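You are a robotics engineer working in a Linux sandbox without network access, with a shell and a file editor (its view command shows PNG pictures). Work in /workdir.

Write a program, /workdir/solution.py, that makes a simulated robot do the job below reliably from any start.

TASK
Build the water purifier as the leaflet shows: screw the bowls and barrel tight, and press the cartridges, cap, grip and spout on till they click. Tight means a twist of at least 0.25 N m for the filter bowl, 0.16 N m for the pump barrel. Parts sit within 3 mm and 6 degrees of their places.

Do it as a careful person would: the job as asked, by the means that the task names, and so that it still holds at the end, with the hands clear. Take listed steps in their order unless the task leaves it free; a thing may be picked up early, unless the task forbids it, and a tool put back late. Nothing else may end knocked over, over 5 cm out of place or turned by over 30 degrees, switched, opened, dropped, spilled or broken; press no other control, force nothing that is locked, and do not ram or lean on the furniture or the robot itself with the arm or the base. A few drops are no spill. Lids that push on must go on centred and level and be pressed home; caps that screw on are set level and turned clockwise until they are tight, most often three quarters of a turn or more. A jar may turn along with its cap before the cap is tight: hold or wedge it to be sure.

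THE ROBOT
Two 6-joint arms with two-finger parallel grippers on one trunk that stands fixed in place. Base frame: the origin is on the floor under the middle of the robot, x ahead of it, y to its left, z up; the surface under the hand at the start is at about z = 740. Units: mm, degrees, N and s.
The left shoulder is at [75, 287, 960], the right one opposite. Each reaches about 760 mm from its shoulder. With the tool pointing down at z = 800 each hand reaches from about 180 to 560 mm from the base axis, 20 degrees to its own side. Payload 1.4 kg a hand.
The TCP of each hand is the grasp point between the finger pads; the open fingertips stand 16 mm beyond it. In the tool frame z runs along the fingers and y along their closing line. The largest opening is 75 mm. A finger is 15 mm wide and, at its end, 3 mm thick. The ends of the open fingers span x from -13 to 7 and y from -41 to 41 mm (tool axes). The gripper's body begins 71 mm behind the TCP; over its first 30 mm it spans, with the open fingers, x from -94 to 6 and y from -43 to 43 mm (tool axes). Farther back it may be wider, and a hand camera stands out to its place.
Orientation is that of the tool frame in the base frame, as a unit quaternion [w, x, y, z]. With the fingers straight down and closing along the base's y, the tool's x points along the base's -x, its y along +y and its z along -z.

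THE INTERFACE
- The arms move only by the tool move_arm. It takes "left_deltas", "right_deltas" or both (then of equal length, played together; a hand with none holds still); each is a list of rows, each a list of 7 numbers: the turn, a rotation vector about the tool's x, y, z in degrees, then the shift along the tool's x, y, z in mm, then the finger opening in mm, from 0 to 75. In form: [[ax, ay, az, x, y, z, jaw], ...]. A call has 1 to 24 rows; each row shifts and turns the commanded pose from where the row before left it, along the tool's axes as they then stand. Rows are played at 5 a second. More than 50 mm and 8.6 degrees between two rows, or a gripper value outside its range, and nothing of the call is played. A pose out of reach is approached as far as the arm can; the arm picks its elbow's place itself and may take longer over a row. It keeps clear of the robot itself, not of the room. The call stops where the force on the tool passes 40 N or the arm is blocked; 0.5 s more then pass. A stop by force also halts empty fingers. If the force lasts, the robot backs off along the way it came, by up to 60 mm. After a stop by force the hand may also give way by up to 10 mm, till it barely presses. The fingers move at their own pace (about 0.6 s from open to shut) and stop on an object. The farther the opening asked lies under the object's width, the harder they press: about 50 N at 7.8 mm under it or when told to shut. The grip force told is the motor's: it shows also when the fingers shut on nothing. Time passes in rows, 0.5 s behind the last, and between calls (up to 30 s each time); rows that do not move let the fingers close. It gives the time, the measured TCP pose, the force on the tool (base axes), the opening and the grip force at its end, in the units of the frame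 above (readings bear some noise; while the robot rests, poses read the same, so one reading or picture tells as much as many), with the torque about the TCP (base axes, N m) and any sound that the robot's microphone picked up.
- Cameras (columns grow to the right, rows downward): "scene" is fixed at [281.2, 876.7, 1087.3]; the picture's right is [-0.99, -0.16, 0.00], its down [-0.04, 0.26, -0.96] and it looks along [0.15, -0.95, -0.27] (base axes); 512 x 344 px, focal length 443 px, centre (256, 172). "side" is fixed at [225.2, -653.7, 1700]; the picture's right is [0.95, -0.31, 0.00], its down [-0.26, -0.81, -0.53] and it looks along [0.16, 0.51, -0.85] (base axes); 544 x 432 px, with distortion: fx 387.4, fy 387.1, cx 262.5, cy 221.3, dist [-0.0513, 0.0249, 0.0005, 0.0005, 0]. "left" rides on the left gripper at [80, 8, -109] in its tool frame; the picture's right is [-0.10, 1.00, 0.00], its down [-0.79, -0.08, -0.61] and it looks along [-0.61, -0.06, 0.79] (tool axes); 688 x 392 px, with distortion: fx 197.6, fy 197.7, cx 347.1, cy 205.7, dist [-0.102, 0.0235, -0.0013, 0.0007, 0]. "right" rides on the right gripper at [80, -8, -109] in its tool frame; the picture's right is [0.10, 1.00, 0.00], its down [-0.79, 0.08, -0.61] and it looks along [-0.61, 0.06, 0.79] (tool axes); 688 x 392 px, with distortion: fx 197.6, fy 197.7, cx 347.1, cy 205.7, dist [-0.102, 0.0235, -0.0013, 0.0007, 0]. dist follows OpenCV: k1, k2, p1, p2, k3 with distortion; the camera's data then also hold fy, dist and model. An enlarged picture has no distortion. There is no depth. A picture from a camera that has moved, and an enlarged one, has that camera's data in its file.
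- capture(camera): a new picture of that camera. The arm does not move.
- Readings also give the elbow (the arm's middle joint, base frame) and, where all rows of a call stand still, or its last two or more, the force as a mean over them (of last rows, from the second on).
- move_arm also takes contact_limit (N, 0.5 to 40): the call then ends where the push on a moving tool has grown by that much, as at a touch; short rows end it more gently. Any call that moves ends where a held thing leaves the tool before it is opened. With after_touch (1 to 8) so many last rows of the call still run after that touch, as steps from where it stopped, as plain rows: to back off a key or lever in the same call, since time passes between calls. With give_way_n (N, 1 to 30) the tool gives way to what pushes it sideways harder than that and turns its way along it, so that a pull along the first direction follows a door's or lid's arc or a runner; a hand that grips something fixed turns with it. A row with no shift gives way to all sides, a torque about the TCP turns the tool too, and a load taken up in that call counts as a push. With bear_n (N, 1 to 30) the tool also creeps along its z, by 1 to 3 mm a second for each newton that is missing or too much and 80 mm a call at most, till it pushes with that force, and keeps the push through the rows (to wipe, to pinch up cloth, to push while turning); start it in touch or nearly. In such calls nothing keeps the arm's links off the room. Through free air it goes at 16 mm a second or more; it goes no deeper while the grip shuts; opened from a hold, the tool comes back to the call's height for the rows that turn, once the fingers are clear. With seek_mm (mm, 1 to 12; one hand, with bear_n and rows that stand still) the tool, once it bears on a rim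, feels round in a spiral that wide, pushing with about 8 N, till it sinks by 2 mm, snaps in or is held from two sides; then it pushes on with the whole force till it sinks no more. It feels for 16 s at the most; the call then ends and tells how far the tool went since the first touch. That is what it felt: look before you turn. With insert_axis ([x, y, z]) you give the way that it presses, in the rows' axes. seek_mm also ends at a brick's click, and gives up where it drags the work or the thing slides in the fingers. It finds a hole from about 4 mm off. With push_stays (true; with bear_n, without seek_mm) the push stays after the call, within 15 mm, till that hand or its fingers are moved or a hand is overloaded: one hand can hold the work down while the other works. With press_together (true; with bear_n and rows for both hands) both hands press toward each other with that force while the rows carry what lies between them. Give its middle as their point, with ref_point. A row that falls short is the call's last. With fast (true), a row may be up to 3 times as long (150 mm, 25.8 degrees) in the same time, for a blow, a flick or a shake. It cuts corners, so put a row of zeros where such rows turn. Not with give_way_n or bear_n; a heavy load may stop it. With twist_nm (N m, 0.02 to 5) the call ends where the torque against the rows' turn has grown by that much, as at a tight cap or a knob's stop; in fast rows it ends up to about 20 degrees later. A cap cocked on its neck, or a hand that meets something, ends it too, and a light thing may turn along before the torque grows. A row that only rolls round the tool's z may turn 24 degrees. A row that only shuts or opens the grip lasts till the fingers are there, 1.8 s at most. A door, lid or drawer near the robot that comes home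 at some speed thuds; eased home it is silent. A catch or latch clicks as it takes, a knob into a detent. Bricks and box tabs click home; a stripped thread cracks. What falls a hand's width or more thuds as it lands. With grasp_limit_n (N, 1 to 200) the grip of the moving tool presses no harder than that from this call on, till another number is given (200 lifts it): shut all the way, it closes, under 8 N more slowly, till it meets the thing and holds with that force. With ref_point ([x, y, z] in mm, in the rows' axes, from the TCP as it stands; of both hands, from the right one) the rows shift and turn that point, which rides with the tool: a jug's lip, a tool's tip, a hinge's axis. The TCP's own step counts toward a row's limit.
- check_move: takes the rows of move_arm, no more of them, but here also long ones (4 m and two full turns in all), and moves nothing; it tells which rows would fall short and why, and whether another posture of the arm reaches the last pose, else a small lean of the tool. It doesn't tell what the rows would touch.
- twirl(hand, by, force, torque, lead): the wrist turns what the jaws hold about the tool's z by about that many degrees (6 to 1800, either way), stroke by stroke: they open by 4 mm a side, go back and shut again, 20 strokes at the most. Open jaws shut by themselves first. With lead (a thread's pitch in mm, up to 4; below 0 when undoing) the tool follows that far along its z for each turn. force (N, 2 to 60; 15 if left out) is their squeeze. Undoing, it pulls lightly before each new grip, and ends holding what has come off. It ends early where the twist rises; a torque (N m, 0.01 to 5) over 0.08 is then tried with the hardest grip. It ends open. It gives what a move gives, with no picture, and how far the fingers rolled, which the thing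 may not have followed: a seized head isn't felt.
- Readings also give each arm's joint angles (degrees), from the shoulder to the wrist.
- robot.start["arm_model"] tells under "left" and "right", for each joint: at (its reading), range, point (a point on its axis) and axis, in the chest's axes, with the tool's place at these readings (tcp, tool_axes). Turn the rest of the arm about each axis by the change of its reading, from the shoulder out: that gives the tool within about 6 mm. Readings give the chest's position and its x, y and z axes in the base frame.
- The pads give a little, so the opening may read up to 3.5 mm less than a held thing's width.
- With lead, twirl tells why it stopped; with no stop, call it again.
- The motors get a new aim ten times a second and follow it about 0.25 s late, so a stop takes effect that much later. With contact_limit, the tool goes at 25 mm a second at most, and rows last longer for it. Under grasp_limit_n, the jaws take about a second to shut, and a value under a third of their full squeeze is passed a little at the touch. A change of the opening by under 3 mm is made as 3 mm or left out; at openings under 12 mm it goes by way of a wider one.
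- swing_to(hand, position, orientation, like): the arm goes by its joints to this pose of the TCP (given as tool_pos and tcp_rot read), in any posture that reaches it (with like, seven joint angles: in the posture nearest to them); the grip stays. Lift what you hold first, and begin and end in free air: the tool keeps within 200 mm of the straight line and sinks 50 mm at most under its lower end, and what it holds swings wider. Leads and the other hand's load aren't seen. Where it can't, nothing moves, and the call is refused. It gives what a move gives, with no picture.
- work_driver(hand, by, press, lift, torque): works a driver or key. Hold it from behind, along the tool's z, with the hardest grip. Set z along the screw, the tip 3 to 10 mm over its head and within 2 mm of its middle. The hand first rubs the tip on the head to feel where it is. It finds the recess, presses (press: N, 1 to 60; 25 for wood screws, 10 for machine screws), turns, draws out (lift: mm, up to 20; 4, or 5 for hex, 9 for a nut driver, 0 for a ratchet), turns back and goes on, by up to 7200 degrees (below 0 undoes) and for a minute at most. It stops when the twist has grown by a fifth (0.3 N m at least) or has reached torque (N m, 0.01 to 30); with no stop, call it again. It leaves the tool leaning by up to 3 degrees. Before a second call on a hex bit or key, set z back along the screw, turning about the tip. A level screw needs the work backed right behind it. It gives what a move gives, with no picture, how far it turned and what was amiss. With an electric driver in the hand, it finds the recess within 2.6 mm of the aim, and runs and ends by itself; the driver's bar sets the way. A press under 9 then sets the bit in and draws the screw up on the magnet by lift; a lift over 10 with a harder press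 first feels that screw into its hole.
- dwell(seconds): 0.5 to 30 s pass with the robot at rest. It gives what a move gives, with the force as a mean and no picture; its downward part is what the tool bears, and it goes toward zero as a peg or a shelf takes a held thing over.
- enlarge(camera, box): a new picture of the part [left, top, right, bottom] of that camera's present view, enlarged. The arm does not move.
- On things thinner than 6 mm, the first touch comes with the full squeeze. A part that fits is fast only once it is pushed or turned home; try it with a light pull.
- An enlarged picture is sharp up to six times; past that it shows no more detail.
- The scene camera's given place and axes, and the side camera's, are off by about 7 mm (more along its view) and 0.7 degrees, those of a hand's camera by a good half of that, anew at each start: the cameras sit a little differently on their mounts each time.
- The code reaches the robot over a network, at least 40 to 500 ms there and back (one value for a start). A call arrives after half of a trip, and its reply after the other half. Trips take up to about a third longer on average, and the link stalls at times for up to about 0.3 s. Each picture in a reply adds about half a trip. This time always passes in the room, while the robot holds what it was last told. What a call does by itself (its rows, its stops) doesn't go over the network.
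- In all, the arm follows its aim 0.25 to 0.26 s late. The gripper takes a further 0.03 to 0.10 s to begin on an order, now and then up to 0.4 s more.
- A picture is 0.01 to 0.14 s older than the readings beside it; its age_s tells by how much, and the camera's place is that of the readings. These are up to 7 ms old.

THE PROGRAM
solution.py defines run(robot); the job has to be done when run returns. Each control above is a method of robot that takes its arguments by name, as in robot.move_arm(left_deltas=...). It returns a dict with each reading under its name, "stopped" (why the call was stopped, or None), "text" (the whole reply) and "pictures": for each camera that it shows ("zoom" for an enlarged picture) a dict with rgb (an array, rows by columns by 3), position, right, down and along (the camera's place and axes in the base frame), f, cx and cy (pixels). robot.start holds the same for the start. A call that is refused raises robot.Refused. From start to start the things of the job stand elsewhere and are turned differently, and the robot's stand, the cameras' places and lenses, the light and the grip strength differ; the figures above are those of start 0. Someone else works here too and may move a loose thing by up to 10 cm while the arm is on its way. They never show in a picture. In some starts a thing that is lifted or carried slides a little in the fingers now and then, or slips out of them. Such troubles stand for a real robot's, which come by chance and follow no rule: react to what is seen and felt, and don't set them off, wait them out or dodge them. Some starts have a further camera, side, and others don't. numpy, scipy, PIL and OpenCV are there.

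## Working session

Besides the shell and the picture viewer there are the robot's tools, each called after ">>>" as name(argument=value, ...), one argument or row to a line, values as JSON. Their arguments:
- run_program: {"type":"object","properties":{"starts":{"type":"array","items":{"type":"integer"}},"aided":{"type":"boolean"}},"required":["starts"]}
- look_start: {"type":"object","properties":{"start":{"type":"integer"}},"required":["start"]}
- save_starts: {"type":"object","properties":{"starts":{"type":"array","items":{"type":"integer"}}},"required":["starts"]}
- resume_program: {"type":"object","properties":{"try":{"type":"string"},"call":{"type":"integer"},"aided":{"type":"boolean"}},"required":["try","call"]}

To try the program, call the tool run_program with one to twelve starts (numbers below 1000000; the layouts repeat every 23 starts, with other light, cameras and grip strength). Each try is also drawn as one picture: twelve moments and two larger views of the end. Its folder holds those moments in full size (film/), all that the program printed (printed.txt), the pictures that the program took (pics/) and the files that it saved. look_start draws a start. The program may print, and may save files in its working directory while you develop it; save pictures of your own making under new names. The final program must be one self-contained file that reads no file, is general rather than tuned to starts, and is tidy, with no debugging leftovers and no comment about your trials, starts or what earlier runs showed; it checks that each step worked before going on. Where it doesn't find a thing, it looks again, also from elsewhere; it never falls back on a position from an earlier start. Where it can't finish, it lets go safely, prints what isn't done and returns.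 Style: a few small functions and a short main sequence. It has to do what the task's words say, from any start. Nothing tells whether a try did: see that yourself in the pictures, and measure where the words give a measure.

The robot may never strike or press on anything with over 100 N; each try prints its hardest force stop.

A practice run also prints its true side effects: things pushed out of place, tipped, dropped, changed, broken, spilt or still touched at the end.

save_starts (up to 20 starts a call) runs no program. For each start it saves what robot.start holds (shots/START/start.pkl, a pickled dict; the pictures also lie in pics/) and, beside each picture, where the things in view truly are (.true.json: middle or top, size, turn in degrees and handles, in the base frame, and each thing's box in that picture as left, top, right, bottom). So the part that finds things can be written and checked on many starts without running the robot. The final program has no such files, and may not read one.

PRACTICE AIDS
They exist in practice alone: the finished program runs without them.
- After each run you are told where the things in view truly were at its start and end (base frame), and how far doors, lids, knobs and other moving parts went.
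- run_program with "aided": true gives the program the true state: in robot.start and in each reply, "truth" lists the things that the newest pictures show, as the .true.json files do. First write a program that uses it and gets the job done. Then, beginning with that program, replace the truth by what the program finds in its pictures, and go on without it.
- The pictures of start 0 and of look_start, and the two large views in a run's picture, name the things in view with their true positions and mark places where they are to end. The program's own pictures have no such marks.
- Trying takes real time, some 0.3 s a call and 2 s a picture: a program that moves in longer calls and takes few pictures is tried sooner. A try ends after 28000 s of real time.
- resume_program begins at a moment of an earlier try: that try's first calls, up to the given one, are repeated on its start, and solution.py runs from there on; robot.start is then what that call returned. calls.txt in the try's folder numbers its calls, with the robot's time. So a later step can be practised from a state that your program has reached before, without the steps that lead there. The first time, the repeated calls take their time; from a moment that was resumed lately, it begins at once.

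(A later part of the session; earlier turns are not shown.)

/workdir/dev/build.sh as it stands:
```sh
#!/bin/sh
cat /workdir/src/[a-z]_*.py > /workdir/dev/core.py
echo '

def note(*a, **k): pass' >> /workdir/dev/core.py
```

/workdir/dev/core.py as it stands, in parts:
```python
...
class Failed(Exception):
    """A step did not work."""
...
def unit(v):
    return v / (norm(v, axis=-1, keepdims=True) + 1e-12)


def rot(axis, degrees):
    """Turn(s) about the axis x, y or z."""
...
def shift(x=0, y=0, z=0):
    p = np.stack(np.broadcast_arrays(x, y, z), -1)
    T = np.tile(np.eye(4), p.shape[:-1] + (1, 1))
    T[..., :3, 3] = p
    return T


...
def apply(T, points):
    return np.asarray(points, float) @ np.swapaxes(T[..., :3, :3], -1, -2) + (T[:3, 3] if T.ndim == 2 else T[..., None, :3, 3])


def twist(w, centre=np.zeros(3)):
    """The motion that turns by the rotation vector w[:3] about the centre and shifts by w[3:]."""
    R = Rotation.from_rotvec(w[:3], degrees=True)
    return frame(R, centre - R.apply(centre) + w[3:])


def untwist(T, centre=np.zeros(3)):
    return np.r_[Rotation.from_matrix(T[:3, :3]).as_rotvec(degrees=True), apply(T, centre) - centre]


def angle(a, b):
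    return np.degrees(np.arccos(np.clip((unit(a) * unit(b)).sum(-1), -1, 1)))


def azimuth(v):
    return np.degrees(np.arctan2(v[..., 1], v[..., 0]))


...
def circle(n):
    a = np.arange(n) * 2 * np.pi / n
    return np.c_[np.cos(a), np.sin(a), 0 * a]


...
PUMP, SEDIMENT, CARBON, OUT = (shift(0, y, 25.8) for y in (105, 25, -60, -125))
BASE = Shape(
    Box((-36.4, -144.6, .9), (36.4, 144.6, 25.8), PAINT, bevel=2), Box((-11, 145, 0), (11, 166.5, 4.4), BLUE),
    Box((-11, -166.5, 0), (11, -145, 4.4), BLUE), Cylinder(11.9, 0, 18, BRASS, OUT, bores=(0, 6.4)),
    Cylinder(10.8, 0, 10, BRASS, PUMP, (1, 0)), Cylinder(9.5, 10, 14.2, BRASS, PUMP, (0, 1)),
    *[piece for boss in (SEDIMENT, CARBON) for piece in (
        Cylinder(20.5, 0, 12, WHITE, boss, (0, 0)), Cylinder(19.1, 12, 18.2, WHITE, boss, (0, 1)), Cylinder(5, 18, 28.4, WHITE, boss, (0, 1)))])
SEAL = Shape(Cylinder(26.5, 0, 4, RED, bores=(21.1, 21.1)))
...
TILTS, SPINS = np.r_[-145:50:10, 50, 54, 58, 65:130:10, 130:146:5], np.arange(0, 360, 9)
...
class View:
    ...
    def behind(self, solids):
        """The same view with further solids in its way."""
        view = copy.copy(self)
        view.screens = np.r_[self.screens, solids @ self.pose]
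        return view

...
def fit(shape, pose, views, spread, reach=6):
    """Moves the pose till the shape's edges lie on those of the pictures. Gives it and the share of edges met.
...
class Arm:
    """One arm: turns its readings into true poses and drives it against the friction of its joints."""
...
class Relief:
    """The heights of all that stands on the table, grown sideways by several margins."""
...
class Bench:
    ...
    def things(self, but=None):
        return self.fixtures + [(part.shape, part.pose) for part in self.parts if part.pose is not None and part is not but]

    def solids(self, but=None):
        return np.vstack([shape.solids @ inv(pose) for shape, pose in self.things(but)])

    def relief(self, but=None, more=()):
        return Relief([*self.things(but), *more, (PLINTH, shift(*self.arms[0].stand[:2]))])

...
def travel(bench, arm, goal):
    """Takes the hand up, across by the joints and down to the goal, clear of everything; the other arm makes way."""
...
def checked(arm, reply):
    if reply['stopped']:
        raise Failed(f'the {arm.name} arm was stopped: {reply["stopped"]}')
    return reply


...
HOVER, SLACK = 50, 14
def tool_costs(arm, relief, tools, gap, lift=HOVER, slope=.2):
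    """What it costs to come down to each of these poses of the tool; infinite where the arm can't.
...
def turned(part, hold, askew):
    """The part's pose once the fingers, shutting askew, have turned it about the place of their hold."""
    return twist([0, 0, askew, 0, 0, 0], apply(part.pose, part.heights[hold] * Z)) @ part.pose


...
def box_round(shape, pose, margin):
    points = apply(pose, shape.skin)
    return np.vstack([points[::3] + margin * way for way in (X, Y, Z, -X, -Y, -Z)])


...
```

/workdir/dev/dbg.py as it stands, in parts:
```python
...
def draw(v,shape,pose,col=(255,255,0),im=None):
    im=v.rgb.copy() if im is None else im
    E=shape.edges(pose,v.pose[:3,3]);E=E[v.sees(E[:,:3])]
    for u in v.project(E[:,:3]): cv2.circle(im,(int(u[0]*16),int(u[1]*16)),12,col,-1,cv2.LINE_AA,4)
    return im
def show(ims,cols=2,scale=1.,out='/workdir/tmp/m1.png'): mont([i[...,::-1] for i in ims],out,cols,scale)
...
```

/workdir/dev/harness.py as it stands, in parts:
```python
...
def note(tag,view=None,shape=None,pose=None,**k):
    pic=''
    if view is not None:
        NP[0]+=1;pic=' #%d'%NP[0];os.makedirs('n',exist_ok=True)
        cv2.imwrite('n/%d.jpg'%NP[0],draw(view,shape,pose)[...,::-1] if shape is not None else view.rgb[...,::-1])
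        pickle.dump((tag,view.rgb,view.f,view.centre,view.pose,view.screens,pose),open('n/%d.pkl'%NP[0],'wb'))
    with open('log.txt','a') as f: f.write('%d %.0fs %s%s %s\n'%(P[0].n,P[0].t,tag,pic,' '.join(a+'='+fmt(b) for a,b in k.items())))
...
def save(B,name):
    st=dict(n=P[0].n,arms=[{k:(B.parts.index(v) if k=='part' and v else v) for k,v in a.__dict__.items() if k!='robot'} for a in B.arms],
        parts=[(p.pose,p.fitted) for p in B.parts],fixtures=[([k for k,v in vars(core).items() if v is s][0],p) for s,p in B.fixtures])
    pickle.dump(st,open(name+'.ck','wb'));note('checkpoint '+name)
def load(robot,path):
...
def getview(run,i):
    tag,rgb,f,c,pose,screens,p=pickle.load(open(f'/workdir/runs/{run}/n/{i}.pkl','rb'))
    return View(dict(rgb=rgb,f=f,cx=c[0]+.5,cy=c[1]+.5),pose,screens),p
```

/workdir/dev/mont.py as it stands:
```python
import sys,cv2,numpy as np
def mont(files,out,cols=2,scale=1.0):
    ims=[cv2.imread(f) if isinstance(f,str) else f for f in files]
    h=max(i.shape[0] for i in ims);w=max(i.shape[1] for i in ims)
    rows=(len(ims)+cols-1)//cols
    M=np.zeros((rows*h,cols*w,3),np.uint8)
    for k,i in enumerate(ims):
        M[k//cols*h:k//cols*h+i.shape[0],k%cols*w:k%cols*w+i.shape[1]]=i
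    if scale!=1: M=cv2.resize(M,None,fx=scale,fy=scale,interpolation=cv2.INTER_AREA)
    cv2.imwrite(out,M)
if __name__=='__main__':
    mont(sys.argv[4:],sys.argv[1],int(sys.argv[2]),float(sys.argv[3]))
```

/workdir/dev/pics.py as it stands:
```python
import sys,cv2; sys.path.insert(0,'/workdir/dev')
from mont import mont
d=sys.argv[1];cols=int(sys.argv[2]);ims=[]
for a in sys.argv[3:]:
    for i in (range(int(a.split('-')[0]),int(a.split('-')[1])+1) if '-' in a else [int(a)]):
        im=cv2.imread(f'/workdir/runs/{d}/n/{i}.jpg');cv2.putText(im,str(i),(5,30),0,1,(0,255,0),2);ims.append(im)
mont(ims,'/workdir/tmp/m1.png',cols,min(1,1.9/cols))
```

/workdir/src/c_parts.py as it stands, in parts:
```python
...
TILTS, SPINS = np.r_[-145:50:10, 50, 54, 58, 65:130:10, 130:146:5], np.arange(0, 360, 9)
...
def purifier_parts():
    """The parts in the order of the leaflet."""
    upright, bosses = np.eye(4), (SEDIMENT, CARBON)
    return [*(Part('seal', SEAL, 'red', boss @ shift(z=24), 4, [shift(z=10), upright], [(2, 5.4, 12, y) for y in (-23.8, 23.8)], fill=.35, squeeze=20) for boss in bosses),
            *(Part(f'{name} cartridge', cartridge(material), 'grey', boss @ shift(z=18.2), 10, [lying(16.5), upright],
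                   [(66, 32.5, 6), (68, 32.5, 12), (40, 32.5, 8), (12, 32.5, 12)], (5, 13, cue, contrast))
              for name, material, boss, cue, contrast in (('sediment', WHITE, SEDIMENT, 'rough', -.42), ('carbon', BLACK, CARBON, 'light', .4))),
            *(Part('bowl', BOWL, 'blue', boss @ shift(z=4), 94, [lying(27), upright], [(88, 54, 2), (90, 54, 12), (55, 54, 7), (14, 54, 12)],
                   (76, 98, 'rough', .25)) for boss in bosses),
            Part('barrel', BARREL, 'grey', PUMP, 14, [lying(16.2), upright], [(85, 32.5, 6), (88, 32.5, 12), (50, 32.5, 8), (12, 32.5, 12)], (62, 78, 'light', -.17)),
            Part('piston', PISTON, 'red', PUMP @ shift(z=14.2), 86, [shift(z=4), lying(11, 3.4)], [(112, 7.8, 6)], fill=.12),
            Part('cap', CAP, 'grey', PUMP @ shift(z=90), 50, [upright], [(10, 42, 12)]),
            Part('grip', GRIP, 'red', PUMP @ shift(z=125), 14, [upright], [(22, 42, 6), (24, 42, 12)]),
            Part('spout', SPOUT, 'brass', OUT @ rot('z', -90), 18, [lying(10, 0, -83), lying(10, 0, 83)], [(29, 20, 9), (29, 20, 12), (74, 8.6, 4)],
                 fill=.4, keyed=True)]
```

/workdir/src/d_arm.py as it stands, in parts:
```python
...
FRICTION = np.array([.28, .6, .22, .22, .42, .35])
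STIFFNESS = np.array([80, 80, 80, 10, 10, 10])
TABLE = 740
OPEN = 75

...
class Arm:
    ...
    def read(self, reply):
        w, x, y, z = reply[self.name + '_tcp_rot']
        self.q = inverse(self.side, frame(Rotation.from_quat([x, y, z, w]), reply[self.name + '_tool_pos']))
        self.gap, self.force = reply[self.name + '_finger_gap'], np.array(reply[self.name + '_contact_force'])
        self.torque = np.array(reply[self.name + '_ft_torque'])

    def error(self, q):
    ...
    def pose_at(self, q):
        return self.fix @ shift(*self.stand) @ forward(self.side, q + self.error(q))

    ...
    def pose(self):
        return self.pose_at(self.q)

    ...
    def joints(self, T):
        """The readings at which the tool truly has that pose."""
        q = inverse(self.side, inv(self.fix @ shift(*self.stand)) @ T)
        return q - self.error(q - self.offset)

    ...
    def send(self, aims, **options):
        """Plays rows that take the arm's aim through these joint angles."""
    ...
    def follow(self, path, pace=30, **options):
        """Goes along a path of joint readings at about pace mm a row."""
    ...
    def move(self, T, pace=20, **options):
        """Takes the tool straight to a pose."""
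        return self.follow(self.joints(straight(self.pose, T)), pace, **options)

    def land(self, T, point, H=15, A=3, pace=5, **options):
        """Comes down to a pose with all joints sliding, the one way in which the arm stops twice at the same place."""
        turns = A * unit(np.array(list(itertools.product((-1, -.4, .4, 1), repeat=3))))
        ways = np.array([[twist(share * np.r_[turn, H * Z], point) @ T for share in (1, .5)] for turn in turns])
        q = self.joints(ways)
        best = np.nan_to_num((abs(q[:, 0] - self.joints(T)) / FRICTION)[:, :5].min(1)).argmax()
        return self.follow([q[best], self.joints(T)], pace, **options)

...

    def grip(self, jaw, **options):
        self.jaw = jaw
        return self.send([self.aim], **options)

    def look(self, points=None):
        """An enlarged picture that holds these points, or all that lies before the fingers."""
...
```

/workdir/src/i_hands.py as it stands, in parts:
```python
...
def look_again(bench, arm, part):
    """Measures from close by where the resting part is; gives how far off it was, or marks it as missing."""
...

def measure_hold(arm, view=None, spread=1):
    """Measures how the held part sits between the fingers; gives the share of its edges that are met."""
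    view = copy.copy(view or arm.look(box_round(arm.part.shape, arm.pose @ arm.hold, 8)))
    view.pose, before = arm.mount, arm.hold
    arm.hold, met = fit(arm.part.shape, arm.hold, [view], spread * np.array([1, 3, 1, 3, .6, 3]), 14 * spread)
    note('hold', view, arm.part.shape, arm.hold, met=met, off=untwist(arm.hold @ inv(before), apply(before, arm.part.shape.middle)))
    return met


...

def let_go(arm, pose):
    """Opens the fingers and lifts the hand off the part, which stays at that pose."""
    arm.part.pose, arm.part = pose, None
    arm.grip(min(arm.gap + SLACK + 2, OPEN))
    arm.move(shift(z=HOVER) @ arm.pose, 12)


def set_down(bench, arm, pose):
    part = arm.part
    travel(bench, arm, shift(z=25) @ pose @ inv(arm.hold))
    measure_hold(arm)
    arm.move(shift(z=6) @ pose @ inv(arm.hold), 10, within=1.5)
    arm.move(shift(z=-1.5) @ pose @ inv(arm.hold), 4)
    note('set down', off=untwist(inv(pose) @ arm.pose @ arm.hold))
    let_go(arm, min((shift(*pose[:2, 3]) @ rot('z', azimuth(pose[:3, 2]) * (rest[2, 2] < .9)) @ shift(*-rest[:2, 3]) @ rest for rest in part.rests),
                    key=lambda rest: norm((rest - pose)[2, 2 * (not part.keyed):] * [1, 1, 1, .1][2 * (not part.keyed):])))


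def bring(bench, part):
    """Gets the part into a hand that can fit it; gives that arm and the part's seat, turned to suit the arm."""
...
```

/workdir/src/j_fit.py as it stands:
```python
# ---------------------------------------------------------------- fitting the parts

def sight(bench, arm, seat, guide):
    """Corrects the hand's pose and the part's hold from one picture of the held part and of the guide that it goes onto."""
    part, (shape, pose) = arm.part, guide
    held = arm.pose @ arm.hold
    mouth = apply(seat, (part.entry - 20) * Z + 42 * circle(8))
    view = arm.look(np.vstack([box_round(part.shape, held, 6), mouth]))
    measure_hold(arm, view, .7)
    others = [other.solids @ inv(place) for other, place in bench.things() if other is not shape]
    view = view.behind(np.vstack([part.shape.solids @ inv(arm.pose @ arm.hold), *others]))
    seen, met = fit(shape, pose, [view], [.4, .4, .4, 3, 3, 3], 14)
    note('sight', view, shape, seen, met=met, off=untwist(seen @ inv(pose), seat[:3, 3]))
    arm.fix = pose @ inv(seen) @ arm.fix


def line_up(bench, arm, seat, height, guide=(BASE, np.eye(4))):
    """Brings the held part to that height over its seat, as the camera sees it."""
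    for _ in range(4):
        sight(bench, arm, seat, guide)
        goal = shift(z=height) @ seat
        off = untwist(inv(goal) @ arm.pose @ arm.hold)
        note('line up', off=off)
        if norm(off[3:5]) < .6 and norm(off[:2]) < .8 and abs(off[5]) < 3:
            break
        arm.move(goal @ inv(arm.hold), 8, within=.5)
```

View /workdir/tmp/m1.png

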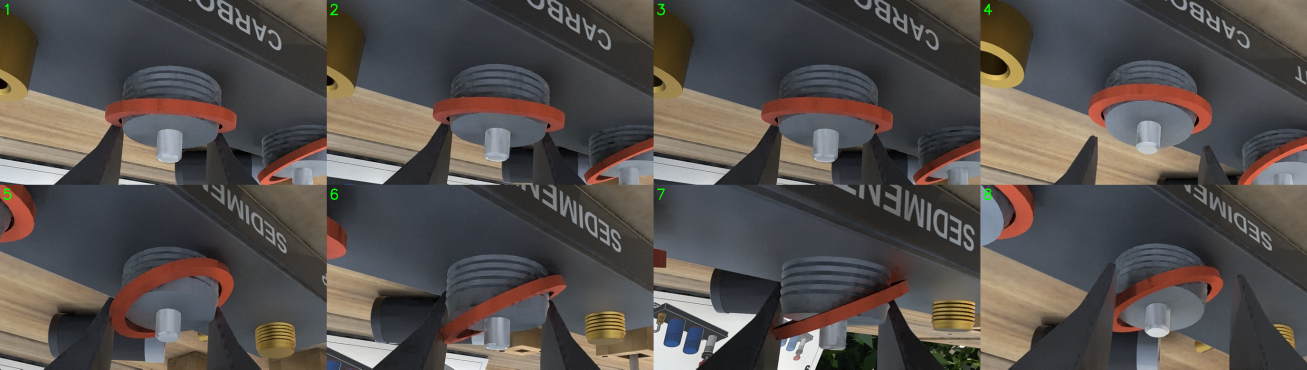

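```bash
cd /workdir
cat > tmp/t9.py <<'EOF'
import sys; sys.path.insert(0,'/workdir/dev')
from harness import *
ims=[]
for run,i,boss in (('020_start0',1,CARBON),('020_start0',4,CARBON),('020_start0',8,SEDIMENT),('021_start0',4,CARBON),('023_start0',4,CARBON),('023_start0',8,SEDIMENT)):
    v,_=getview(run,i);seen,met=fit(BASE,np.eye(4),[v.behind(SEAL.solids@inv(boss@shift(z=14)))],[.4,.4,.4,3,3,3],14);v.pose=inv(seen)@v.pose
    w=v.behind(BASE.solids)
    p,m=max((fit(SEAL,boss@shift(z=z)@rot('z',a)@rot('x',t),[w],[8,8,1,2,2,5],10) for z in (4,10,15) for a,t in ((0,0),(0,14),(90,14),(180,14),(270,14))),key=lambda f:f[1])
    print(run,i,round(met,2),round(m,2),apply(inv(boss)@p,2*Z),angle(p[:3,2],Z).round(1),azimuth(p[:3,2]).round());ims.append(draw(w,SEAL,p))
show(ims,3,.75)
EOF
python3 tmp/t9.py
```

```text
020_start0 1 0.7 0.91 [-1.01 -0.11 18.17] 0.2 121.0
020_start0 4 0.69 0.97 [ 0.58  0.69 15.55] 3.6 25.0
020_start0 8 0.59 0.91 [-1.06  1.23 13.4 ] 22.8 134.0
021_start0 4 0.62 0.94 [ 0.52  0.63 15.12] 5.0 26.0
023_start0 4 0.6 0.88 [-0.46  0.06 12.37] 13.1 31.0
023_start0 8 0.78 0.29 [ 0.4  -0.59 10.96] 11.6 -165.0
```

View /workdir/tmp/m1.png

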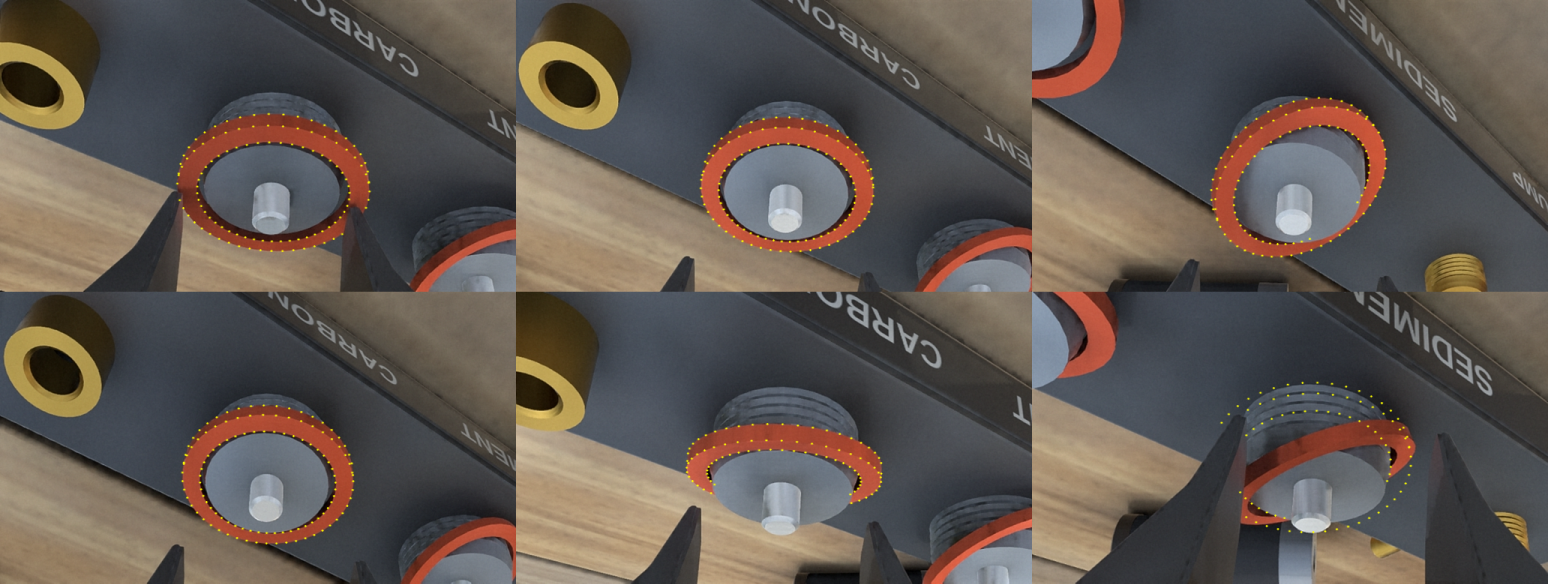

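```bash
cd /workdir && python3 - <<'EOF'
p='src/d_arm.py';s=open(p).read()
a=s.index("    def grip(")
s=s[:a]+'''    def push(self, T, point, most, rise=2.5):
        """Takes the tool straight down to T, against up to so many N. Gives the way that is left, and the sounds heard."""
        bias, force, strain, sounds = self.aim - self.q, 0, np.zeros(6), ''
        left = untwist(self.pose @ inv(T), point)[5]
        for _ in range(40):
            q = self.joints(shift(z=left - 3) @ T)
            strain = self.strain(q, point, -force * Z)
            aim = q + bias + (1 + FLEX) * strain
            reply = self.send([(self.aim + aim) / 2, aim])
            before, left = left, untwist(self.pose_at(self.q - FLEX * strain) @ inv(T), point)[5]
            note('push', F=force, left=left, at=untwist(self.pose_at(self.q - FLEX * strain) @ inv(T), point)[:5], read=self.force)
            if reply['stopped'] or left < .5 or force == most and before - left < .7:
                break
            force = np.clip(force + rise * np.clip(1 - (before - left) / 2.5, -2, 1), 0, most)
        self.send([(self.aim + self.q - FLEX * strain + bias) / 2, self.q - FLEX * strain + bias])
        return left

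'''+s[a:]
s=s.replace("TABLE = 740\n","FLEX = .1\nTABLE = 740\n")
open(p,'w').write(s)
EOF
sh dev/build.sh
cat > solution.py <<'EOF'
import sys; sys.path.insert(0,'/workdir/dev')
from harness import *
@guarded
def run(robot):
    B=load(robot,'020_start0/seals');arm=B.arms[1];arm.lead=np.zeros(6)
    for boss in (CARBON,SEDIMENT):
        tools=boss@shift(z=4)@rot('z',SPINS)@rot('y',152)@shift(-6,0,-16)
        tool=tools[tool_costs(arm,Relief([]),tools,46).argmin()];pt=boss[:3,3]+20*Z
        arm.jaw=47.5;arm.move(shift(z=50)@tool)
        box=box_round(SEAL,boss@shift(z=5),22)
        for k in range(7):
            arm.land(shift(z=(30 if k==0 else 21 if boss is CARBON else 24))@tool,pt)
            v=arm.look(box);seen,met=fit(BASE,np.eye(4),[v.behind(SEAL.solids@inv(boss@shift(z=16)))],[.4,.4,.4,3,3,3],14);arm.fix=inv(seen)@arm.fix
            off=untwist(inv(tool)@arm.pose,16*Z)
            note('see',met=met,off=off,fix=untwist(seen,boss[:3,3]),gap=arm.gap)
            if k and abs(off[4])<.6: break
        arm.push(tool,pt,14)
        note('down',arm.look(box))
        arm.move(shift(z=50)@tool,10);note('after',arm.look(box),at=untwist(arm.pose@inv(tool),boss[:3,3]))
    save(B,'seals')
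EOF
```

```text
(no output)
```

>>> resume_program(
  try="020_start0",
  call=225,
)

```text
start 0: the program ran to its end; ended at 363 s after 52 calls; force stops 0; side effects: wp seal0 is still touched; picture: runs/024_start0/film.png
truly, at the start (base frame, mm): bowl seal middle [450.0, -288.0, 752.0], turned -90.0 degrees; bowl seal middle [450.0, -372.0, 752.0], turned -90.0 degrees; pump piston middle [560.0, 210.0, 806.0], turned -90.0 degrees; sediment cartridge middle [383.0, -9.0, 756.0], turned -63.0 degrees; carbon cartridge middle [615.0, 27.0, 756.0], turned -49.0 degrees; filter bowl middle [381.0, -492.0, 767.0], turned 25.0 degrees; filter bowl middle [543.0, -371.0, 767.0], turned 85.0 degrees; pump barrel middle [302.0, 174.0, 756.0], turned -18.0 degrees; barrel cap middle [380.0, 353.0, 747.0], turned 163.0 degrees; pump grip middle [415.0, 178.0, 755.0], turned -10.0 degrees; purifier spout middle [672.0, -201.0, 747.0], turned -150.0 degrees
truly, at the end (base frame, mm): bowl seal middle [509.0, -4.0, 779.0], turned -87.0 degrees; bowl seal middle [510.0, -90.0, 768.0], turned -42.0 degrees; pump piston middle [560.0, 210.0, 806.0], turned -90.0 degrees; sediment cartridge middle [383.0, -9.0, 756.0], turned -63.0 degrees; carbon cartridge middle [615.0, 27.0, 756.0], turned -49.0 degrees; filter bowl middle [381.0, -492.0, 767.0], turned 25.0 degrees; filter bowl middle [543.0, -371.0, 767.0], turned 85.0 degrees; pump barrel middle [302.0, 174.0, 756.0], turned -18.0 degrees; barrel cap middle [380.0, 353.0, 747.0], turned 163.0 degrees; pump grip middle [415.0, 178.0, 755.0], turned -10.0 degrees; purifier spout middle [672.0, -201.0, 747.0], turned -150.0 degrees; leaflet middle [871.0, -2.0, 873.0], turned -90.0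 degrees
EXC     return self._answer()
           ~~~~~~~~~~~~^^
Refused: row 2 steps farther than a row can; nothing moved
```

```bash
cd /workdir && cat runs/024_start0/log.txt; python3 dev/pics.py 024_start0 2 1-4
```

```text
228 310s see met=0.67 off=[0.4 -0.6 0.2 -16.5 3.0 -29.4] fix=[0.1 0.1 0.0 1.0 -3.1 -0.1] gap=46.50
230 312s see met=0.59 off=[-0.5 0.0 -0.1 -7.9 -2.6 -19.4] fix=[-0.2 -0.1 0.2 -1.1 2.3 -0.3] gap=46.50
232 315s see met=0.63 off=[0.6 -0.1 -0.1 -11.0 1.2 -17.8] fix=[0.2 0.1 -0.0 0.9 -1.9 -0.2] gap=46.50
234 317s see met=0.61 off=[-0.5 -0.0 0.5 -8.6 -1.6 -18.8] fix=[-0.2 -0.1 0.1 -1.0 2.1 0.2] gap=46.50
236 320s see met=0.65 off=[0.6 0.2 -0.4 -10.4 2.9 -17.8] fix=[0.2 0.0 -0.0 1.0 -2.1 -0.0] gap=46.50
238 323s see met=0.60 off=[-0.6 -0.2 0.4 -11.2 -2.3 -19.3] fix=[-0.2 -0.0 0.1 -1.1 1.9 -0.0] gap=46.50
240 325s see met=0.66 off=[0.8 -0.2 -0.1 -9.5 1.1 -18.9] fix=[0.2 0.0 -0.0 1.0 -1.8 0.2] gap=46.50
241 326s push F=0 left=18.17 at=[-0.0 0.2 0.2 0.8 1.3] read=[-5.3 -0.8 0.2]
242 327s push F=0.00 left=15.94 at=[-0.2 0.4 0.1 0.1 0.8] read=[-2.4 -0.8 -0.5]
243 328s push F=0.27 left=14.22 at=[-0.0 0.6 0.2 -0.3 0.7] read=[-3.8 -0.8 2.2]
244 329s push F=1.05 left=14.16 at=[-0.1 0.7 0.3 -0.2 0.8] read=[-5.6 -0.2 4.2]
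245 330s push F=3.49 left=14.76 at=[-0.1 0.5 0.4 0.4 0.8] read=[-4.5 -0.6 6.2]
246 331s push F=5.99 left=15.40 at=[-0.2 0.4 0.5 0.9 0.9] read=[-3.9 -1.8 8.1]
247 332s push F=8.49 left=16.12 at=[-0.0 0.3 0.5 1.4 1.4] read=[-2.2 -1.3 11.2]
248 334s push F=10.99 left=12.35 at=[-0.1 0.6 0.4 0.7 1.0] read=[2.0 0.7 10.1]
249 335s push F=9.72 left=10.29 at=[-0.2 0.6 0.4 0.4 0.2] read=[0.9 -0.2 9.5]
250 336s push F=10.15 left=9.38 at=[-0.1 0.6 0.5 0.4 1.3] read=[0.7 0.1 10.3]
251 337s push F=11.74 left=8.43 at=[0.1 0.3 0.4 0.9 0.7] read=[0.6 0.9 11.5]
252 338s push F=13.30 left=4.46 at=[0.0 0.5 0.6 1.1 0.7] read=[-0.7 0.3 12.1]
253 339s push F=11.83 left=4.41 at=[-0.0 0.5 0.4 1.3 0.5] read=[-1.9 -0.5 14.4]
254 340s push F=14.00 left=4.44 at=[-0.0 0.6 0.5 0.9 0.6] read=[-3.6 -0.1 15.1]
256 341s down #1 
258 343s after #2 at=[-0.1 0.7 0.5 -3.0 1.3 41.7]
261 347s see met=0.86 off=[-0.1 0.3 -0.3 -10.8 1.5 -28.3] fix=[-0.1 0.1 -0.5 1.6 0.6 0.0] gap=46.50
263 349s see met=0.84 off=[0.1 -0.5 -0.2 -14.4 -0.3 -21.0] fix=[-0.2 -0.0 -0.1 -0.2 -0.7 -0.3] gap=46.50
264 351s push F=0 left=24.12 at=[0.6 0.2 0.4 1.3 1.2] read=[-2.1 -1.7 0.8]
265 352s push F=1.35 left=19.22 at=[0.1 0.7 0.3 -0.8 -0.4] read=[-0.1 -0.2 1.5]
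266 353s push F=0.00 left=18.03 at=[0.2 0.7 0.3 -1.0 -0.4] read=[0.3 0.4 0.7]
267 354s push F=1.31 left=12.72 at=[-0.1 1.1 0.3 -1.9 -1.7] read=[-2.2 -1.0 0.7]
268 355s push F=0.00 left=12.67 at=[0.3 0.5 0.3 0.1 -0.3] read=[0.6 0.1 1.0]
269 356s push F=2.45 left=3.29 at=[-0.5 1.6 0.4 -4.0 -2.6] read=[-4.9 -2.8 1.2]
270 357s push F=0.00 left=2.35 at=[-0.4 1.7 0.3 -4.3 -2.7] read=[-2.8 -1.0 2.9]
271 358s push F=1.56 left=2.77 at=[-0.3 1.5 0.3 -3.8 -2.4] read=[0.3 -0.1 2.8]
272 359s push F=4.06 left=2.96 at=[-0.2 1.3 0.3 -3.0 -2.0] read=[-1.0 -1.3 8.1]
273 360s push F=6.56 left=3.62 at=[0.1 1.2 0.5 -3.4 -0.6] read=[-0.1 -1.4 9.7]
274 361s push F=9.06 left=4.51 at=[0.4 1.0 0.5 -2.5 -0.9] read=[-0.1 0.1 12.6]
275 362s push F=11.56 left=5.06 at=[0.6 1.1 0.6 -2.2 -0.5] read=[-0.2 -1.0 12.2]
276 363s push F=14.00 left=5.35 at=[1.0 1.3 0.6 -2.1 -0.3] read=[-0.3 -0.7 15.1]
277 363s EXC  push
    self.send([(self.aim + self.q - FLEX * strain + bias) / 2, self.q - FLEX * strain + bias])
    ~~~~~~~~~^^^^^^^^^^^^^^^^^^^^^^^^^^^^^^^^^^^^^^^^^^^^^^^^^^^^^^^^^^^^^^^^^^^^^^^^^^^^^^^^^
  File "/workdir/dev/core.py", line 522, in send
    reply = self.robot.move_arm(**{self.name + '_deltas': rows}, **options)
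  File "/workdir/dev/harness.py", line 9, in g
    s.n+=1;s.last=r=f(**kw);s.t=r.get('time_s',s.t)
                    ~^^^^^^
           ~~~~~~~~~~~~^^
Refused: row 2 steps farther than a row can; nothing moved
 [ WARN:0@0.013] global loadsave.cpp:275 findDecoder imread_('/workdir/runs/024_start0/n/3.jpg'): can't open/read file: check file path/integrity
[ WARN:0@0.013] global loadsave.cpp:275 findDecoder imread_('/workdir/runs/024_start0/n/4.jpg'): can't open/read file: check file path/integrity
Traceback (most recent call last):
  File "/workdir/dev/pics.py", line 7, in <module>
    mont(ims,'/workdir/tmp/m1.png',cols,min(1,1.9/cols))
    ~~~~^^^^^^^^^^^^^^^^^^^^^^^^^^^^^^^^^^^^^^^^^^^^^^^^
  File "/workdir/dev/mont.py", line 4, in mont
    h=max(i.shape[0] for i in ims);w=max(i.shape[1] for i in ims)
  File "/workdir/dev/mont.py", line 4, in <genexpr>
    h=max(i.shape[0] for i in ims);w=max(i.shape[1] for i in ims)
          ^^^^^^^
AttributeError: 'NoneType' object has no attribute 'shape'
```

View /workdir/tmp/m1.png

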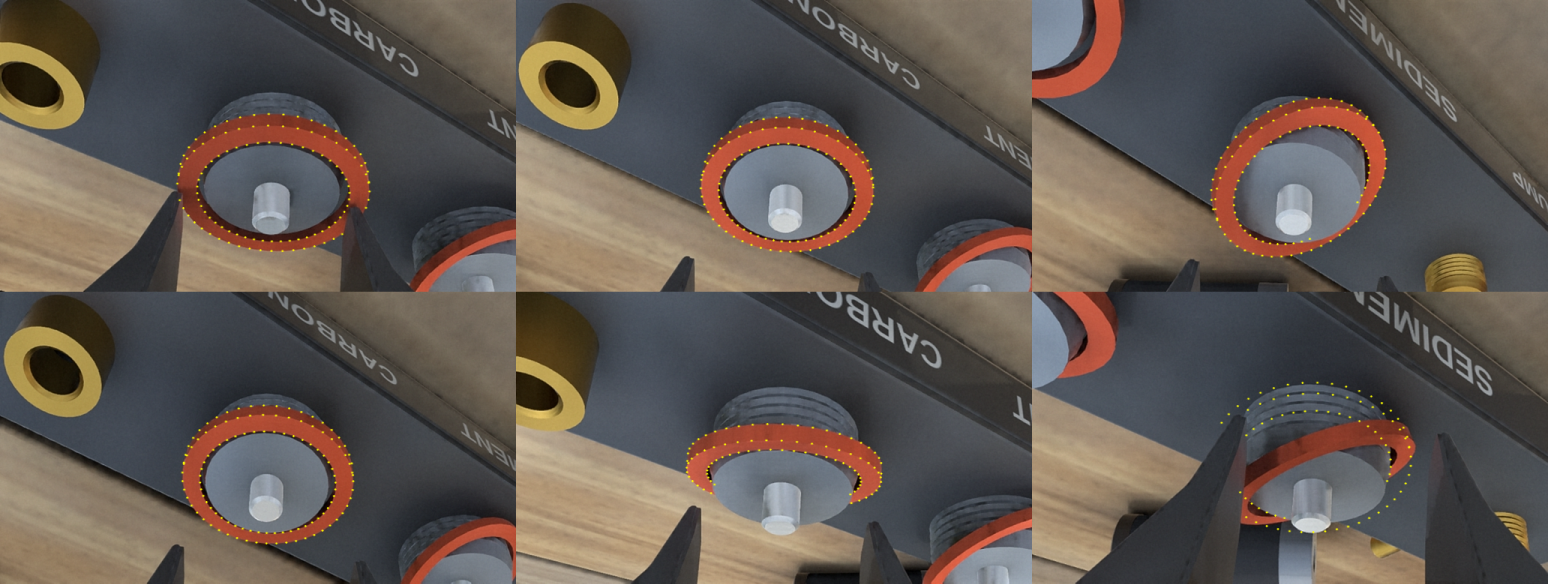

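```bash
cd /workdir && python3 - <<'EOF'
p='dev/pics.py';s=open(p).read()
s=s.replace("        im=cv2.imread(","        if not os.path.exists(f'/workdir/runs/{d}/n/{i}.jpg'): continue\n        im=cv2.imread(").replace("import sys,cv2","import sys,cv2,os")
open(p,'w').write(s)
p='src/d_arm.py';s=open(p).read()
a=s.index("    def land(");b=s.index("    def grip(")
s=s[:a]+'''    def land(self, T, point):
        """Comes down to a pose with all joints sliding, the one way in which the arm stops twice at about the same place."""
        turns = 3 * unit(np.array(list(itertools.product((-1, -.4, .4, 1), repeat=3))))
        q = self.joints(np.array([[twist(share * np.r_[turn, 15 * Z], point) @ T for share in (1, .5, 0)] for turn in turns]))
        slides = (q[:, 0] - q[:, 2]) / FRICTION
        merit = abs(slides[:, :5]).min(1) + 9 * (slides[:, 0] > 0) + 3 * (slides[:, :5] * self.lead[:5] < 0).sum(1) / 5
        return checked(self, self.follow(q[np.nan_to_num(merit).argmax()], 5))

    def strain(self, q, point, force, torque=np.zeros(3)):
        """How far the aim must lie beyond q for the tool to push and twist so at that point (N, N m)."""
        motions = np.array([untwist(T, point) for T in self.pose_at(q + .01 * np.eye(6)) @ inv(self.pose_at(q))]) * 100
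        return np.degrees((motions[:, :3] @ torque + np.degrees(motions[:, 3:]) @ force / 1000) / STIFFNESS)

    def lean(self, aim, **options):
        if np.isnan(aim).any():
            raise Failed(f'the {self.name} arm cannot reach there')
        return self.send(np.linspace(self.aim, aim, 3 + int(abs(aim - self.aim).sum() / 5))[1:], **options)

    def push(self, T, point, most, rise=2.5):
        """Takes the tool straight down to T, against up to so many N, and eases off. Gives the way that is left."""
        bias, force = self.aim - self.q, 0
        left = untwist(self.pose @ inv(T), point)[5]
        for _ in range(40):
            q = self.joints(shift(z=left - 3) @ T)
            strain = self.strain(q, point, -force * Z)
            reply = self.lean(q + bias + (1 + FLEX) * strain)
            here = self.q - FLEX * strain
            before, left = left, untwist(self.pose_at(here) @ inv(T), point)[5]
            note('push', F=force, left=left, at=untwist(self.pose_at(here) @ inv(T), point)[:5], read=self.force)
            if reply['stopped'] or left < 0 or force == most and before - left < .7:
                break
            force = np.clip(force + rise * np.clip(1 - (before - left) / 2.5, -2, 1), 0, most)
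        self.lean(here + bias)
        return left

'''+s[b:]
s=s.replace("FLEX = .1","FLEX = .05")
s=s.replace("        self.torque = np.array(reply[self.name + '_ft_torque'])\n","        self.torque = np.array(reply[self.name + '_ft_torque'])\n")
open(p,'w').write(s)

p='src/c_parts.py';s=open(p).read()
s=s.replace("boss @ shift(z=24), 4, [shift(z=10), upright], [(2, 5.4, 12, y)","boss @ shift(z=22), 4, [shift(z=10), upright], [(2, 5.4, 13, y)")
open(p,'w').write(s)

p='src/i_hands.py';s=open(p).read()
a=s.index("def measure_hold");b=s.index("def let_go")
s=s[:a]+'''def measure_hold(arm, view=None):
    """Measures how the held part sits between the fingers; gives the share of its edges that are met."""
    slides = [(0, 0)] if view else [(0, 0), (-5, 0), (5, 0), (0, -5), (0, 5)]
    view = copy.copy(view or arm.look(box_round(arm.part.shape, arm.pose @ arm.hold, 8)))
    view.pose, before = arm.mount, arm.hold
    arm.hold, met = max((fit(arm.part.shape, shift(x, 0, z) @ before, [view], [1, 3, 1, 3, .6, 3], 12) for x, z in slides), key=lambda f: f[1])
    note('hold', view, arm.part.shape, arm.hold, met=met, off=untwist(arm.hold @ inv(before), apply(before, arm.part.shape.middle)))
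    return met


def pick_up(bench, part, grasp):
    """Takes the part; False where it turns out to lie elsewhere than was thought."""
    arm, arm.jaw = grasp.arm, grasp.gap
    travel(bench, arm, shift(z=HOVER) @ turned(part, grasp.hold, grasp.askew) @ grasp.tool)
    if look_again(bench, arm, part) > 16:
        return False
    tool = turned(part, grasp.hold, grasp.askew) @ grasp.tool
    arm.move(shift(z=35) @ tool @ shift(z=-12))
    arm.move(shift(z=8) @ tool @ shift(z=-10), 10)
    look_again(bench, arm, part)
    tool = turned(part, grasp.hold, grasp.askew) @ grasp.tool
    reply = arm.move(tool, 6)
    note('at grasp', off=untwist(inv(tool) @ arm.pose), stopped=reply['stopped'])
    arm.grip(0, grasp_limit_n=part.squeeze)
    note('gripped', gap=arm.gap, width=part.widths[grasp.hold])
    arm.part, arm.hold = part, inv(arm.pose) @ turned(part, grasp.hold, grasp.askew)
    arm.hold[1, 3] -= (arm.hold @ grasp.tool)[1, 3]
    part.pose = None
    checked(arm, arm.move(shift(z=HOVER) @ arm.pose, 12))
    measure_hold(arm)
    return True


'''+s[b:]
s=s.replace("    arm.move(shift(z=6) @ pose @ inv(arm.hold), 10, within=1.5)\n    arm.move(shift(z=-1.5) @ pose @ inv(arm.hold), 4)\n","    arm.move(shift(z=6) @ pose @ inv(arm.hold), 10)\n    arm.push(shift(z=-4) @ pose @ inv(arm.hold), pose[:3, 3], 1)\n")
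open(p,'w').write(s)

open('src/j_fit.py','w').write('''# ---------------------------------------------------------------- fitting the parts

def sight(bench, arm, mouth, guide):
    """Corrects the hand's pose, and the hold of its part, from one picture of the guide that the part goes onto."""
    (shape, pose), part = guide, arm.part
    points = mouth - 20 * Z + 42 * circle(8)
    view = arm.look(np.vstack([points, box_round(part.shape, arm.pose @ arm.hold, 6)]) if part else points)
    screens = [other.solids @ inv(place) for other, place in bench.things() if other is not shape]
    if part:
        measure_hold(arm, view)
        screens.append(part.shape.solids @ inv(arm.pose @ arm.hold))
    view = view.behind(np.vstack(screens))
    seen, met = fit(shape, pose, [view], [.4, .4, .4, 3, 3, 3], 14)
    note('sight', view, shape, seen, met=met, off=untwist(seen @ inv(pose), mouth))
    arm.fix = pose @ inv(seen) @ arm.fix


def line_up(bench, arm, goal, mouth, tolerance, guide=(BASE, np.eye(4))):
    """Brings the held part, or the empty tool, to the goal as the camera sees it; tolerance is in mm along the goal's x and y."""
    off = np.zeros(6)
    for attempt in range(10):
        hold = arm.hold if arm.part else np.eye(4)
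        arm.land(shift(*off[3:] * .35 * (attempt > 1)) @ shift(z=4 * (attempt == 0)) @ goal @ inv(hold), mouth)
        sight(bench, arm, mouth, guide)
        off = untwist(arm.pose @ (arm.hold if arm.part else hold) @ inv(goal), mouth)
        note('line up', off=off)
        if attempt and norm((off[3:] @ goal[:3, :2]) / tolerance) < 1 + attempt / 10 and norm(off[:2]) < 1.5 and abs(off[5]) < 2:
            return
    raise Failed('the hand could not be lined up')


def fit_seal(bench, arm, seat):
    """Lays the seal on its boss, and pushes it down with both fingertips."""
    part, boss = arm.part, shift(*seat[:2, 3], PUMP[2, 3])
    line_up(bench, arm, seat, seat[:3, 3], .7)
    part.pose, arm.part = boss @ shift(z=16), None
    arm.grip(13)
    arm.move(shift(z=20) @ arm.pose, 10)
    arm.jaw, tools = 47, boss @ shift(z=4) @ rot('z', SPINS) @ rot('y', 180 - TILTS[:, None]) @ shift(-6, 0, -16)
    costs = tool_costs(arm, bench.relief(part), tools, 47, 45) + abs(TILTS[:, None] - 20) / 10
    tool = tools[np.unravel_index(costs.argmin(), costs.shape)]
    arm.move(shift(z=40) @ tool)
    line_up(bench, arm, shift(z=21) @ tool, apply(boss, 25 * Z), [2.5, .6])
    left = arm.push(tool, boss[:3, 3], 20)
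    arm.move(shift(z=45) @ tool, 10)
    part.pose = boss
    look_again(bench, arm, part)


def fit_cartridge(bench, arm, seat):
    part = arm.part
    mouth = apply(seat, part.entry * Z)
    line_up(bench, arm, shift(z=part.entry + 3) @ seat, mouth, .7)
    for most in (5, 30):
        left = arm.push(shift(z=-3) @ seat @ inv(arm.hold), mouth, most)
        sight(bench, arm, mouth, (BASE, np.eye(4)))
        note('pushed', off=untwist(arm.pose @ arm.hold @ inv(seat), seat[:3, 3]))
    let_go(arm, seat)
''')
EOF
sh dev/build.sh
cat > solution.py <<'EOF'
import sys; sys.path.insert(0,'/workdir/dev')
from harness import *
@guarded
def run(robot):
    B=load(robot,'014_start0/ready')
    for a in B.arms: a.lead=np.zeros(6)
    for part in B.parts[:4]:
        arm,seat=bring(B,part)
        travel(B,arm,shift(z=part.entry+18)@seat@inv(arm.hold));save(B,'over%d'%B.parts.index(part))
        (fit_seal if part.name=='seal' else fit_cartridge)(B,arm,seat);part.fitted=True
        save(B,'done%d'%B.parts.index(part))
EOF
```

```text
(no output)
```

>>> resume_program(
  try="014_start0",
  call=85,
)

```text
start 0: the program ran to its end; ended at 402 s after 119 calls; force stops 0; side effects: none; picture: runs/025_start0/film.png
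truly, at the start (base frame, mm): bowl seal middle [450.0, -288.0, 752.0], turned -90.0 degrees; bowl seal middle [450.0, -372.0, 752.0], turned -90.0 degrees; pump piston middle [560.0, 210.0, 806.0], turned -90.0 degrees; sediment cartridge middle [383.0, -9.0, 756.0], turned -63.0 degrees; carbon cartridge middle [615.0, 27.0, 756.0], turned -49.0 degrees; filter bowl middle [381.0, -492.0, 767.0], turned 25.0 degrees; filter bowl middle [543.0, -371.0, 767.0], turned 85.0 degrees; pump barrel middle [302.0, 174.0, 756.0], turned -18.0 degrees; barrel cap middle [380.0, 353.0, 747.0], turned 163.0 degrees; pump grip middle [415.0, 178.0, 755.0], turned -10.0 degrees; purifier spout middle [672.0, -201.0, 747.0], turned -150.0 degrees
truly, at the end (base frame, mm): bowl seal middle [510.0, -5.0, 778.0], turned -74.0 degrees; bowl seal middle [450.0, -372.0, 752.0], turned -90.0 degrees; pump piston middle [560.0, 210.0, 806.0], turned -90.0 degrees; sediment cartridge middle [383.0, -9.0, 756.0], turned -63.0 degrees; carbon cartridge middle [615.0, 27.0, 756.0], turned -49.0 degrees; filter bowl middle [381.0, -492.0, 767.0], turned 25.0 degrees; filter bowl middle [543.0, -371.0, 767.0], turned 85.0 degrees; pump barrel middle [302.0, 174.0, 756.0], turned -18.0 degrees; barrel cap middle [380.0, 353.0, 747.0], turned 163.0 degrees; pump grip middle [415.0, 178.0, 755.0], turned -10.0 degrees; purifier spout middle [672.0, -201.0, 747.0], turned -150.0 degrees
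EXC 
    ~~~~~~^^^^^^^^^^^^^
  File "/workdir/dev/core.py", line 912, in survey
    raise Failed('not to be found: ' + ', '.join(part.name for part in bench.missing()))
core.Failed: not to be found: seal
```

```bash
cd /workdir && cut -c1-130 runs/025_start0/log.txt | grep -v ' sight \| hold '
```

```text
85 0s grasp part=seal cost=12.24 arm=right hold=0 askew=0 gap=19.40 tilt=25.00
87 166s look_again #1 score=0.94 off=[-0.0 -0.0 0.0 2.7 1.0 0.1]
90 168s look_again #2 score=0.91 off=[-0.2 0.1 0.1 -0.1 -2.5 -0.0]
91 170s at grasp off=[-0.1 0.4 -0.1 2.5 0.9 -0.2] stopped=None
92 172s gripped gap=5.40 width=5.40
95 178s checkpoint over0 
97 180s line up off=[-0.3 0.0 -0.0 -0.7 -0.6 1.7]
99 182s line up off=[-0.0 0.1 0.1 -1.2 0.2 -0.5]
101 185s line up off=[-0.0 -0.0 -0.1 -0.0 -0.1 -0.7]
106 192s line up off=[0.6 -0.9 -0.3 3.8 0.1 14.9]
108 194s line up off=[-0.1 0.0 0.2 -0.5 0.4 -0.3]
109 195s push F=0 left=17.20 at=[-0.2 0.4 0.4 -0.9 -0.0] read=[-5.0 -1.7 0.0]
110 196s push F=0.00 left=16.61 at=[-0.2 0.3 0.2 0.2 -0.3] read=[-1.4 -0.6 -0.2]
111 197s push F=1.92 left=15.29 at=[0.2 0.3 0.3 -0.0 -0.2] read=[-2.9 -1.4 3.0]
112 198s push F=3.10 left=15.29 at=[0.2 0.2 0.5 -0.0 0.2] read=[-3.9 -2.2 4.1]
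113 199s push F=5.59 left=12.93 at=[0.3 0.6 0.5 0.2 0.0] read=[-0.5 0.3 5.2]
114 200s push F=5.73 left=10.68 at=[0.2 0.5 0.5 0.5 -0.2] read=[-5.4 -3.2 5.9]
115 201s push F=5.99 left=11.17 at=[0.4 0.4 0.5 0.5 0.6] read=[-1.4 -0.1 7.7]
116 202s push F=8.49 left=11.23 at=[0.3 0.6 0.5 0.4 0.6] read=[-1.6 -1.2 10.6]
117 203s push F=10.99 left=10.93 at=[0.2 0.6 0.6 0.7 0.9] read=[-0.3 -1.0 13.4]
118 204s push F=13.19 left=10.96 at=[0.2 0.6 0.6 0.4 1.2] read=[1.0 0.2 13.7]
119 205s push F=15.69 left=10.66 at=[0.2 0.6 0.6 -0.1 0.9] read=[-1.6 -0.5 16.8]
120 206s push F=17.89 left=10.78 at=[0.1 0.6 0.5 0.1 0.2] read=[-1.1 -0.1 19.5]
121 208s push F=20.00 left=9.64 at=[-0.1 0.8 0.5 -0.8 -0.4] read=[-1.0 -0.1 20.1]
122 208s push F=20.00 left=9.84 at=[0.0 0.8 0.6 -0.5 -0.2] read=[-1.4 0.2 20.9]
125 212s look_again #12 score=0.18 off=[0.0 0.0 0.0 2.8 5.2 0.2]
204 402s EXC  (most recent call last):
  File "/workdir/dev/harness.py", line 48, in run
    try: f(robot)
         ~^^^^^^^
  File "solution.py", line 10, in run
    (fit_seal if part.name=='seal' else fit_cartridge)(B,arm,seat);part.fitted=True
    ~~~~~~~~~~~~~~~~~~~~~~~~~~~~~~~~~~~~~~~~~~~~~~~~~~^^^^^^^^^^^^
  File "/workdir/dev/core.py", line 1158, in fit_seal
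    look_again(bench, arm, part)
    ~~~~~~~~~~^^^^^^^^^^^^^^^^^^
  File "/workdir/dev/core.py", line 1038, in look_again
    survey(bench, hint)
    ~~~~~~^^^^^^^^^^^^^
  File "/workdir/dev/core.py", line 912, in survey
    raise Failed('not to be found: ' + ', '.join(part.name for part in bench.missing()))
core.Failed: not to be found: seal
 
```

```bash
cd /workdir && python3 dev/pics.py 025_start0 2 9-12; cat > tmp/t9.py <<'EOF'
import sys; sys.path.insert(0,'/workdir/dev')
from harness import *
for run,i,boss in (('025_start0',11,SEDIMENT),('025_start0',12,SEDIMENT)):
    v,_=getview(run,i);seen,met=fit(BASE,np.eye(4),[v.behind(SEAL.solids@inv(boss@shift(z=14)))],[.4,.4,.4,3,3,3],14);v.pose=inv(seen)@v.pose
    v.screens=v.screens[:3];w=v.behind(BASE.solids)
    p,m=max((fit(SEAL,boss@shift(z=z)@rot('z',a)@rot('x',t),[w],[8,8,1,2,2,5],10) for z in (4,10,15) for a,t in ((0,0),(0,14),(90,14),(180,14),(270,14))),key=lambda f:f[1])
    print(run,i,round(met,2),round(m,2),apply(inv(boss)@p,2*Z),angle(p[:3,2],Z).round(1),azimuth(p[:3,2]).round())
B=load(None,'025_start0/over0');T=v.pose@inv(B.arms[1].mount);print(T)
EOF
python3 tmp/t9.py
```

```text
025_start0 11 0.85 0.94 [ 0.21  0.27 14.1 ] 13.4 -109.0
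025_start0 12 0.75 0.92 [-0.11 -0.07 11.57] 14.5 -143.0
[[-0.74 -0.58  0.34 -3.43]
 [-0.53  0.81  0.24 21.15]
 [-0.41  0.   -0.91 81.88]
 [ 0.    0.    0.    1.  ]]
```

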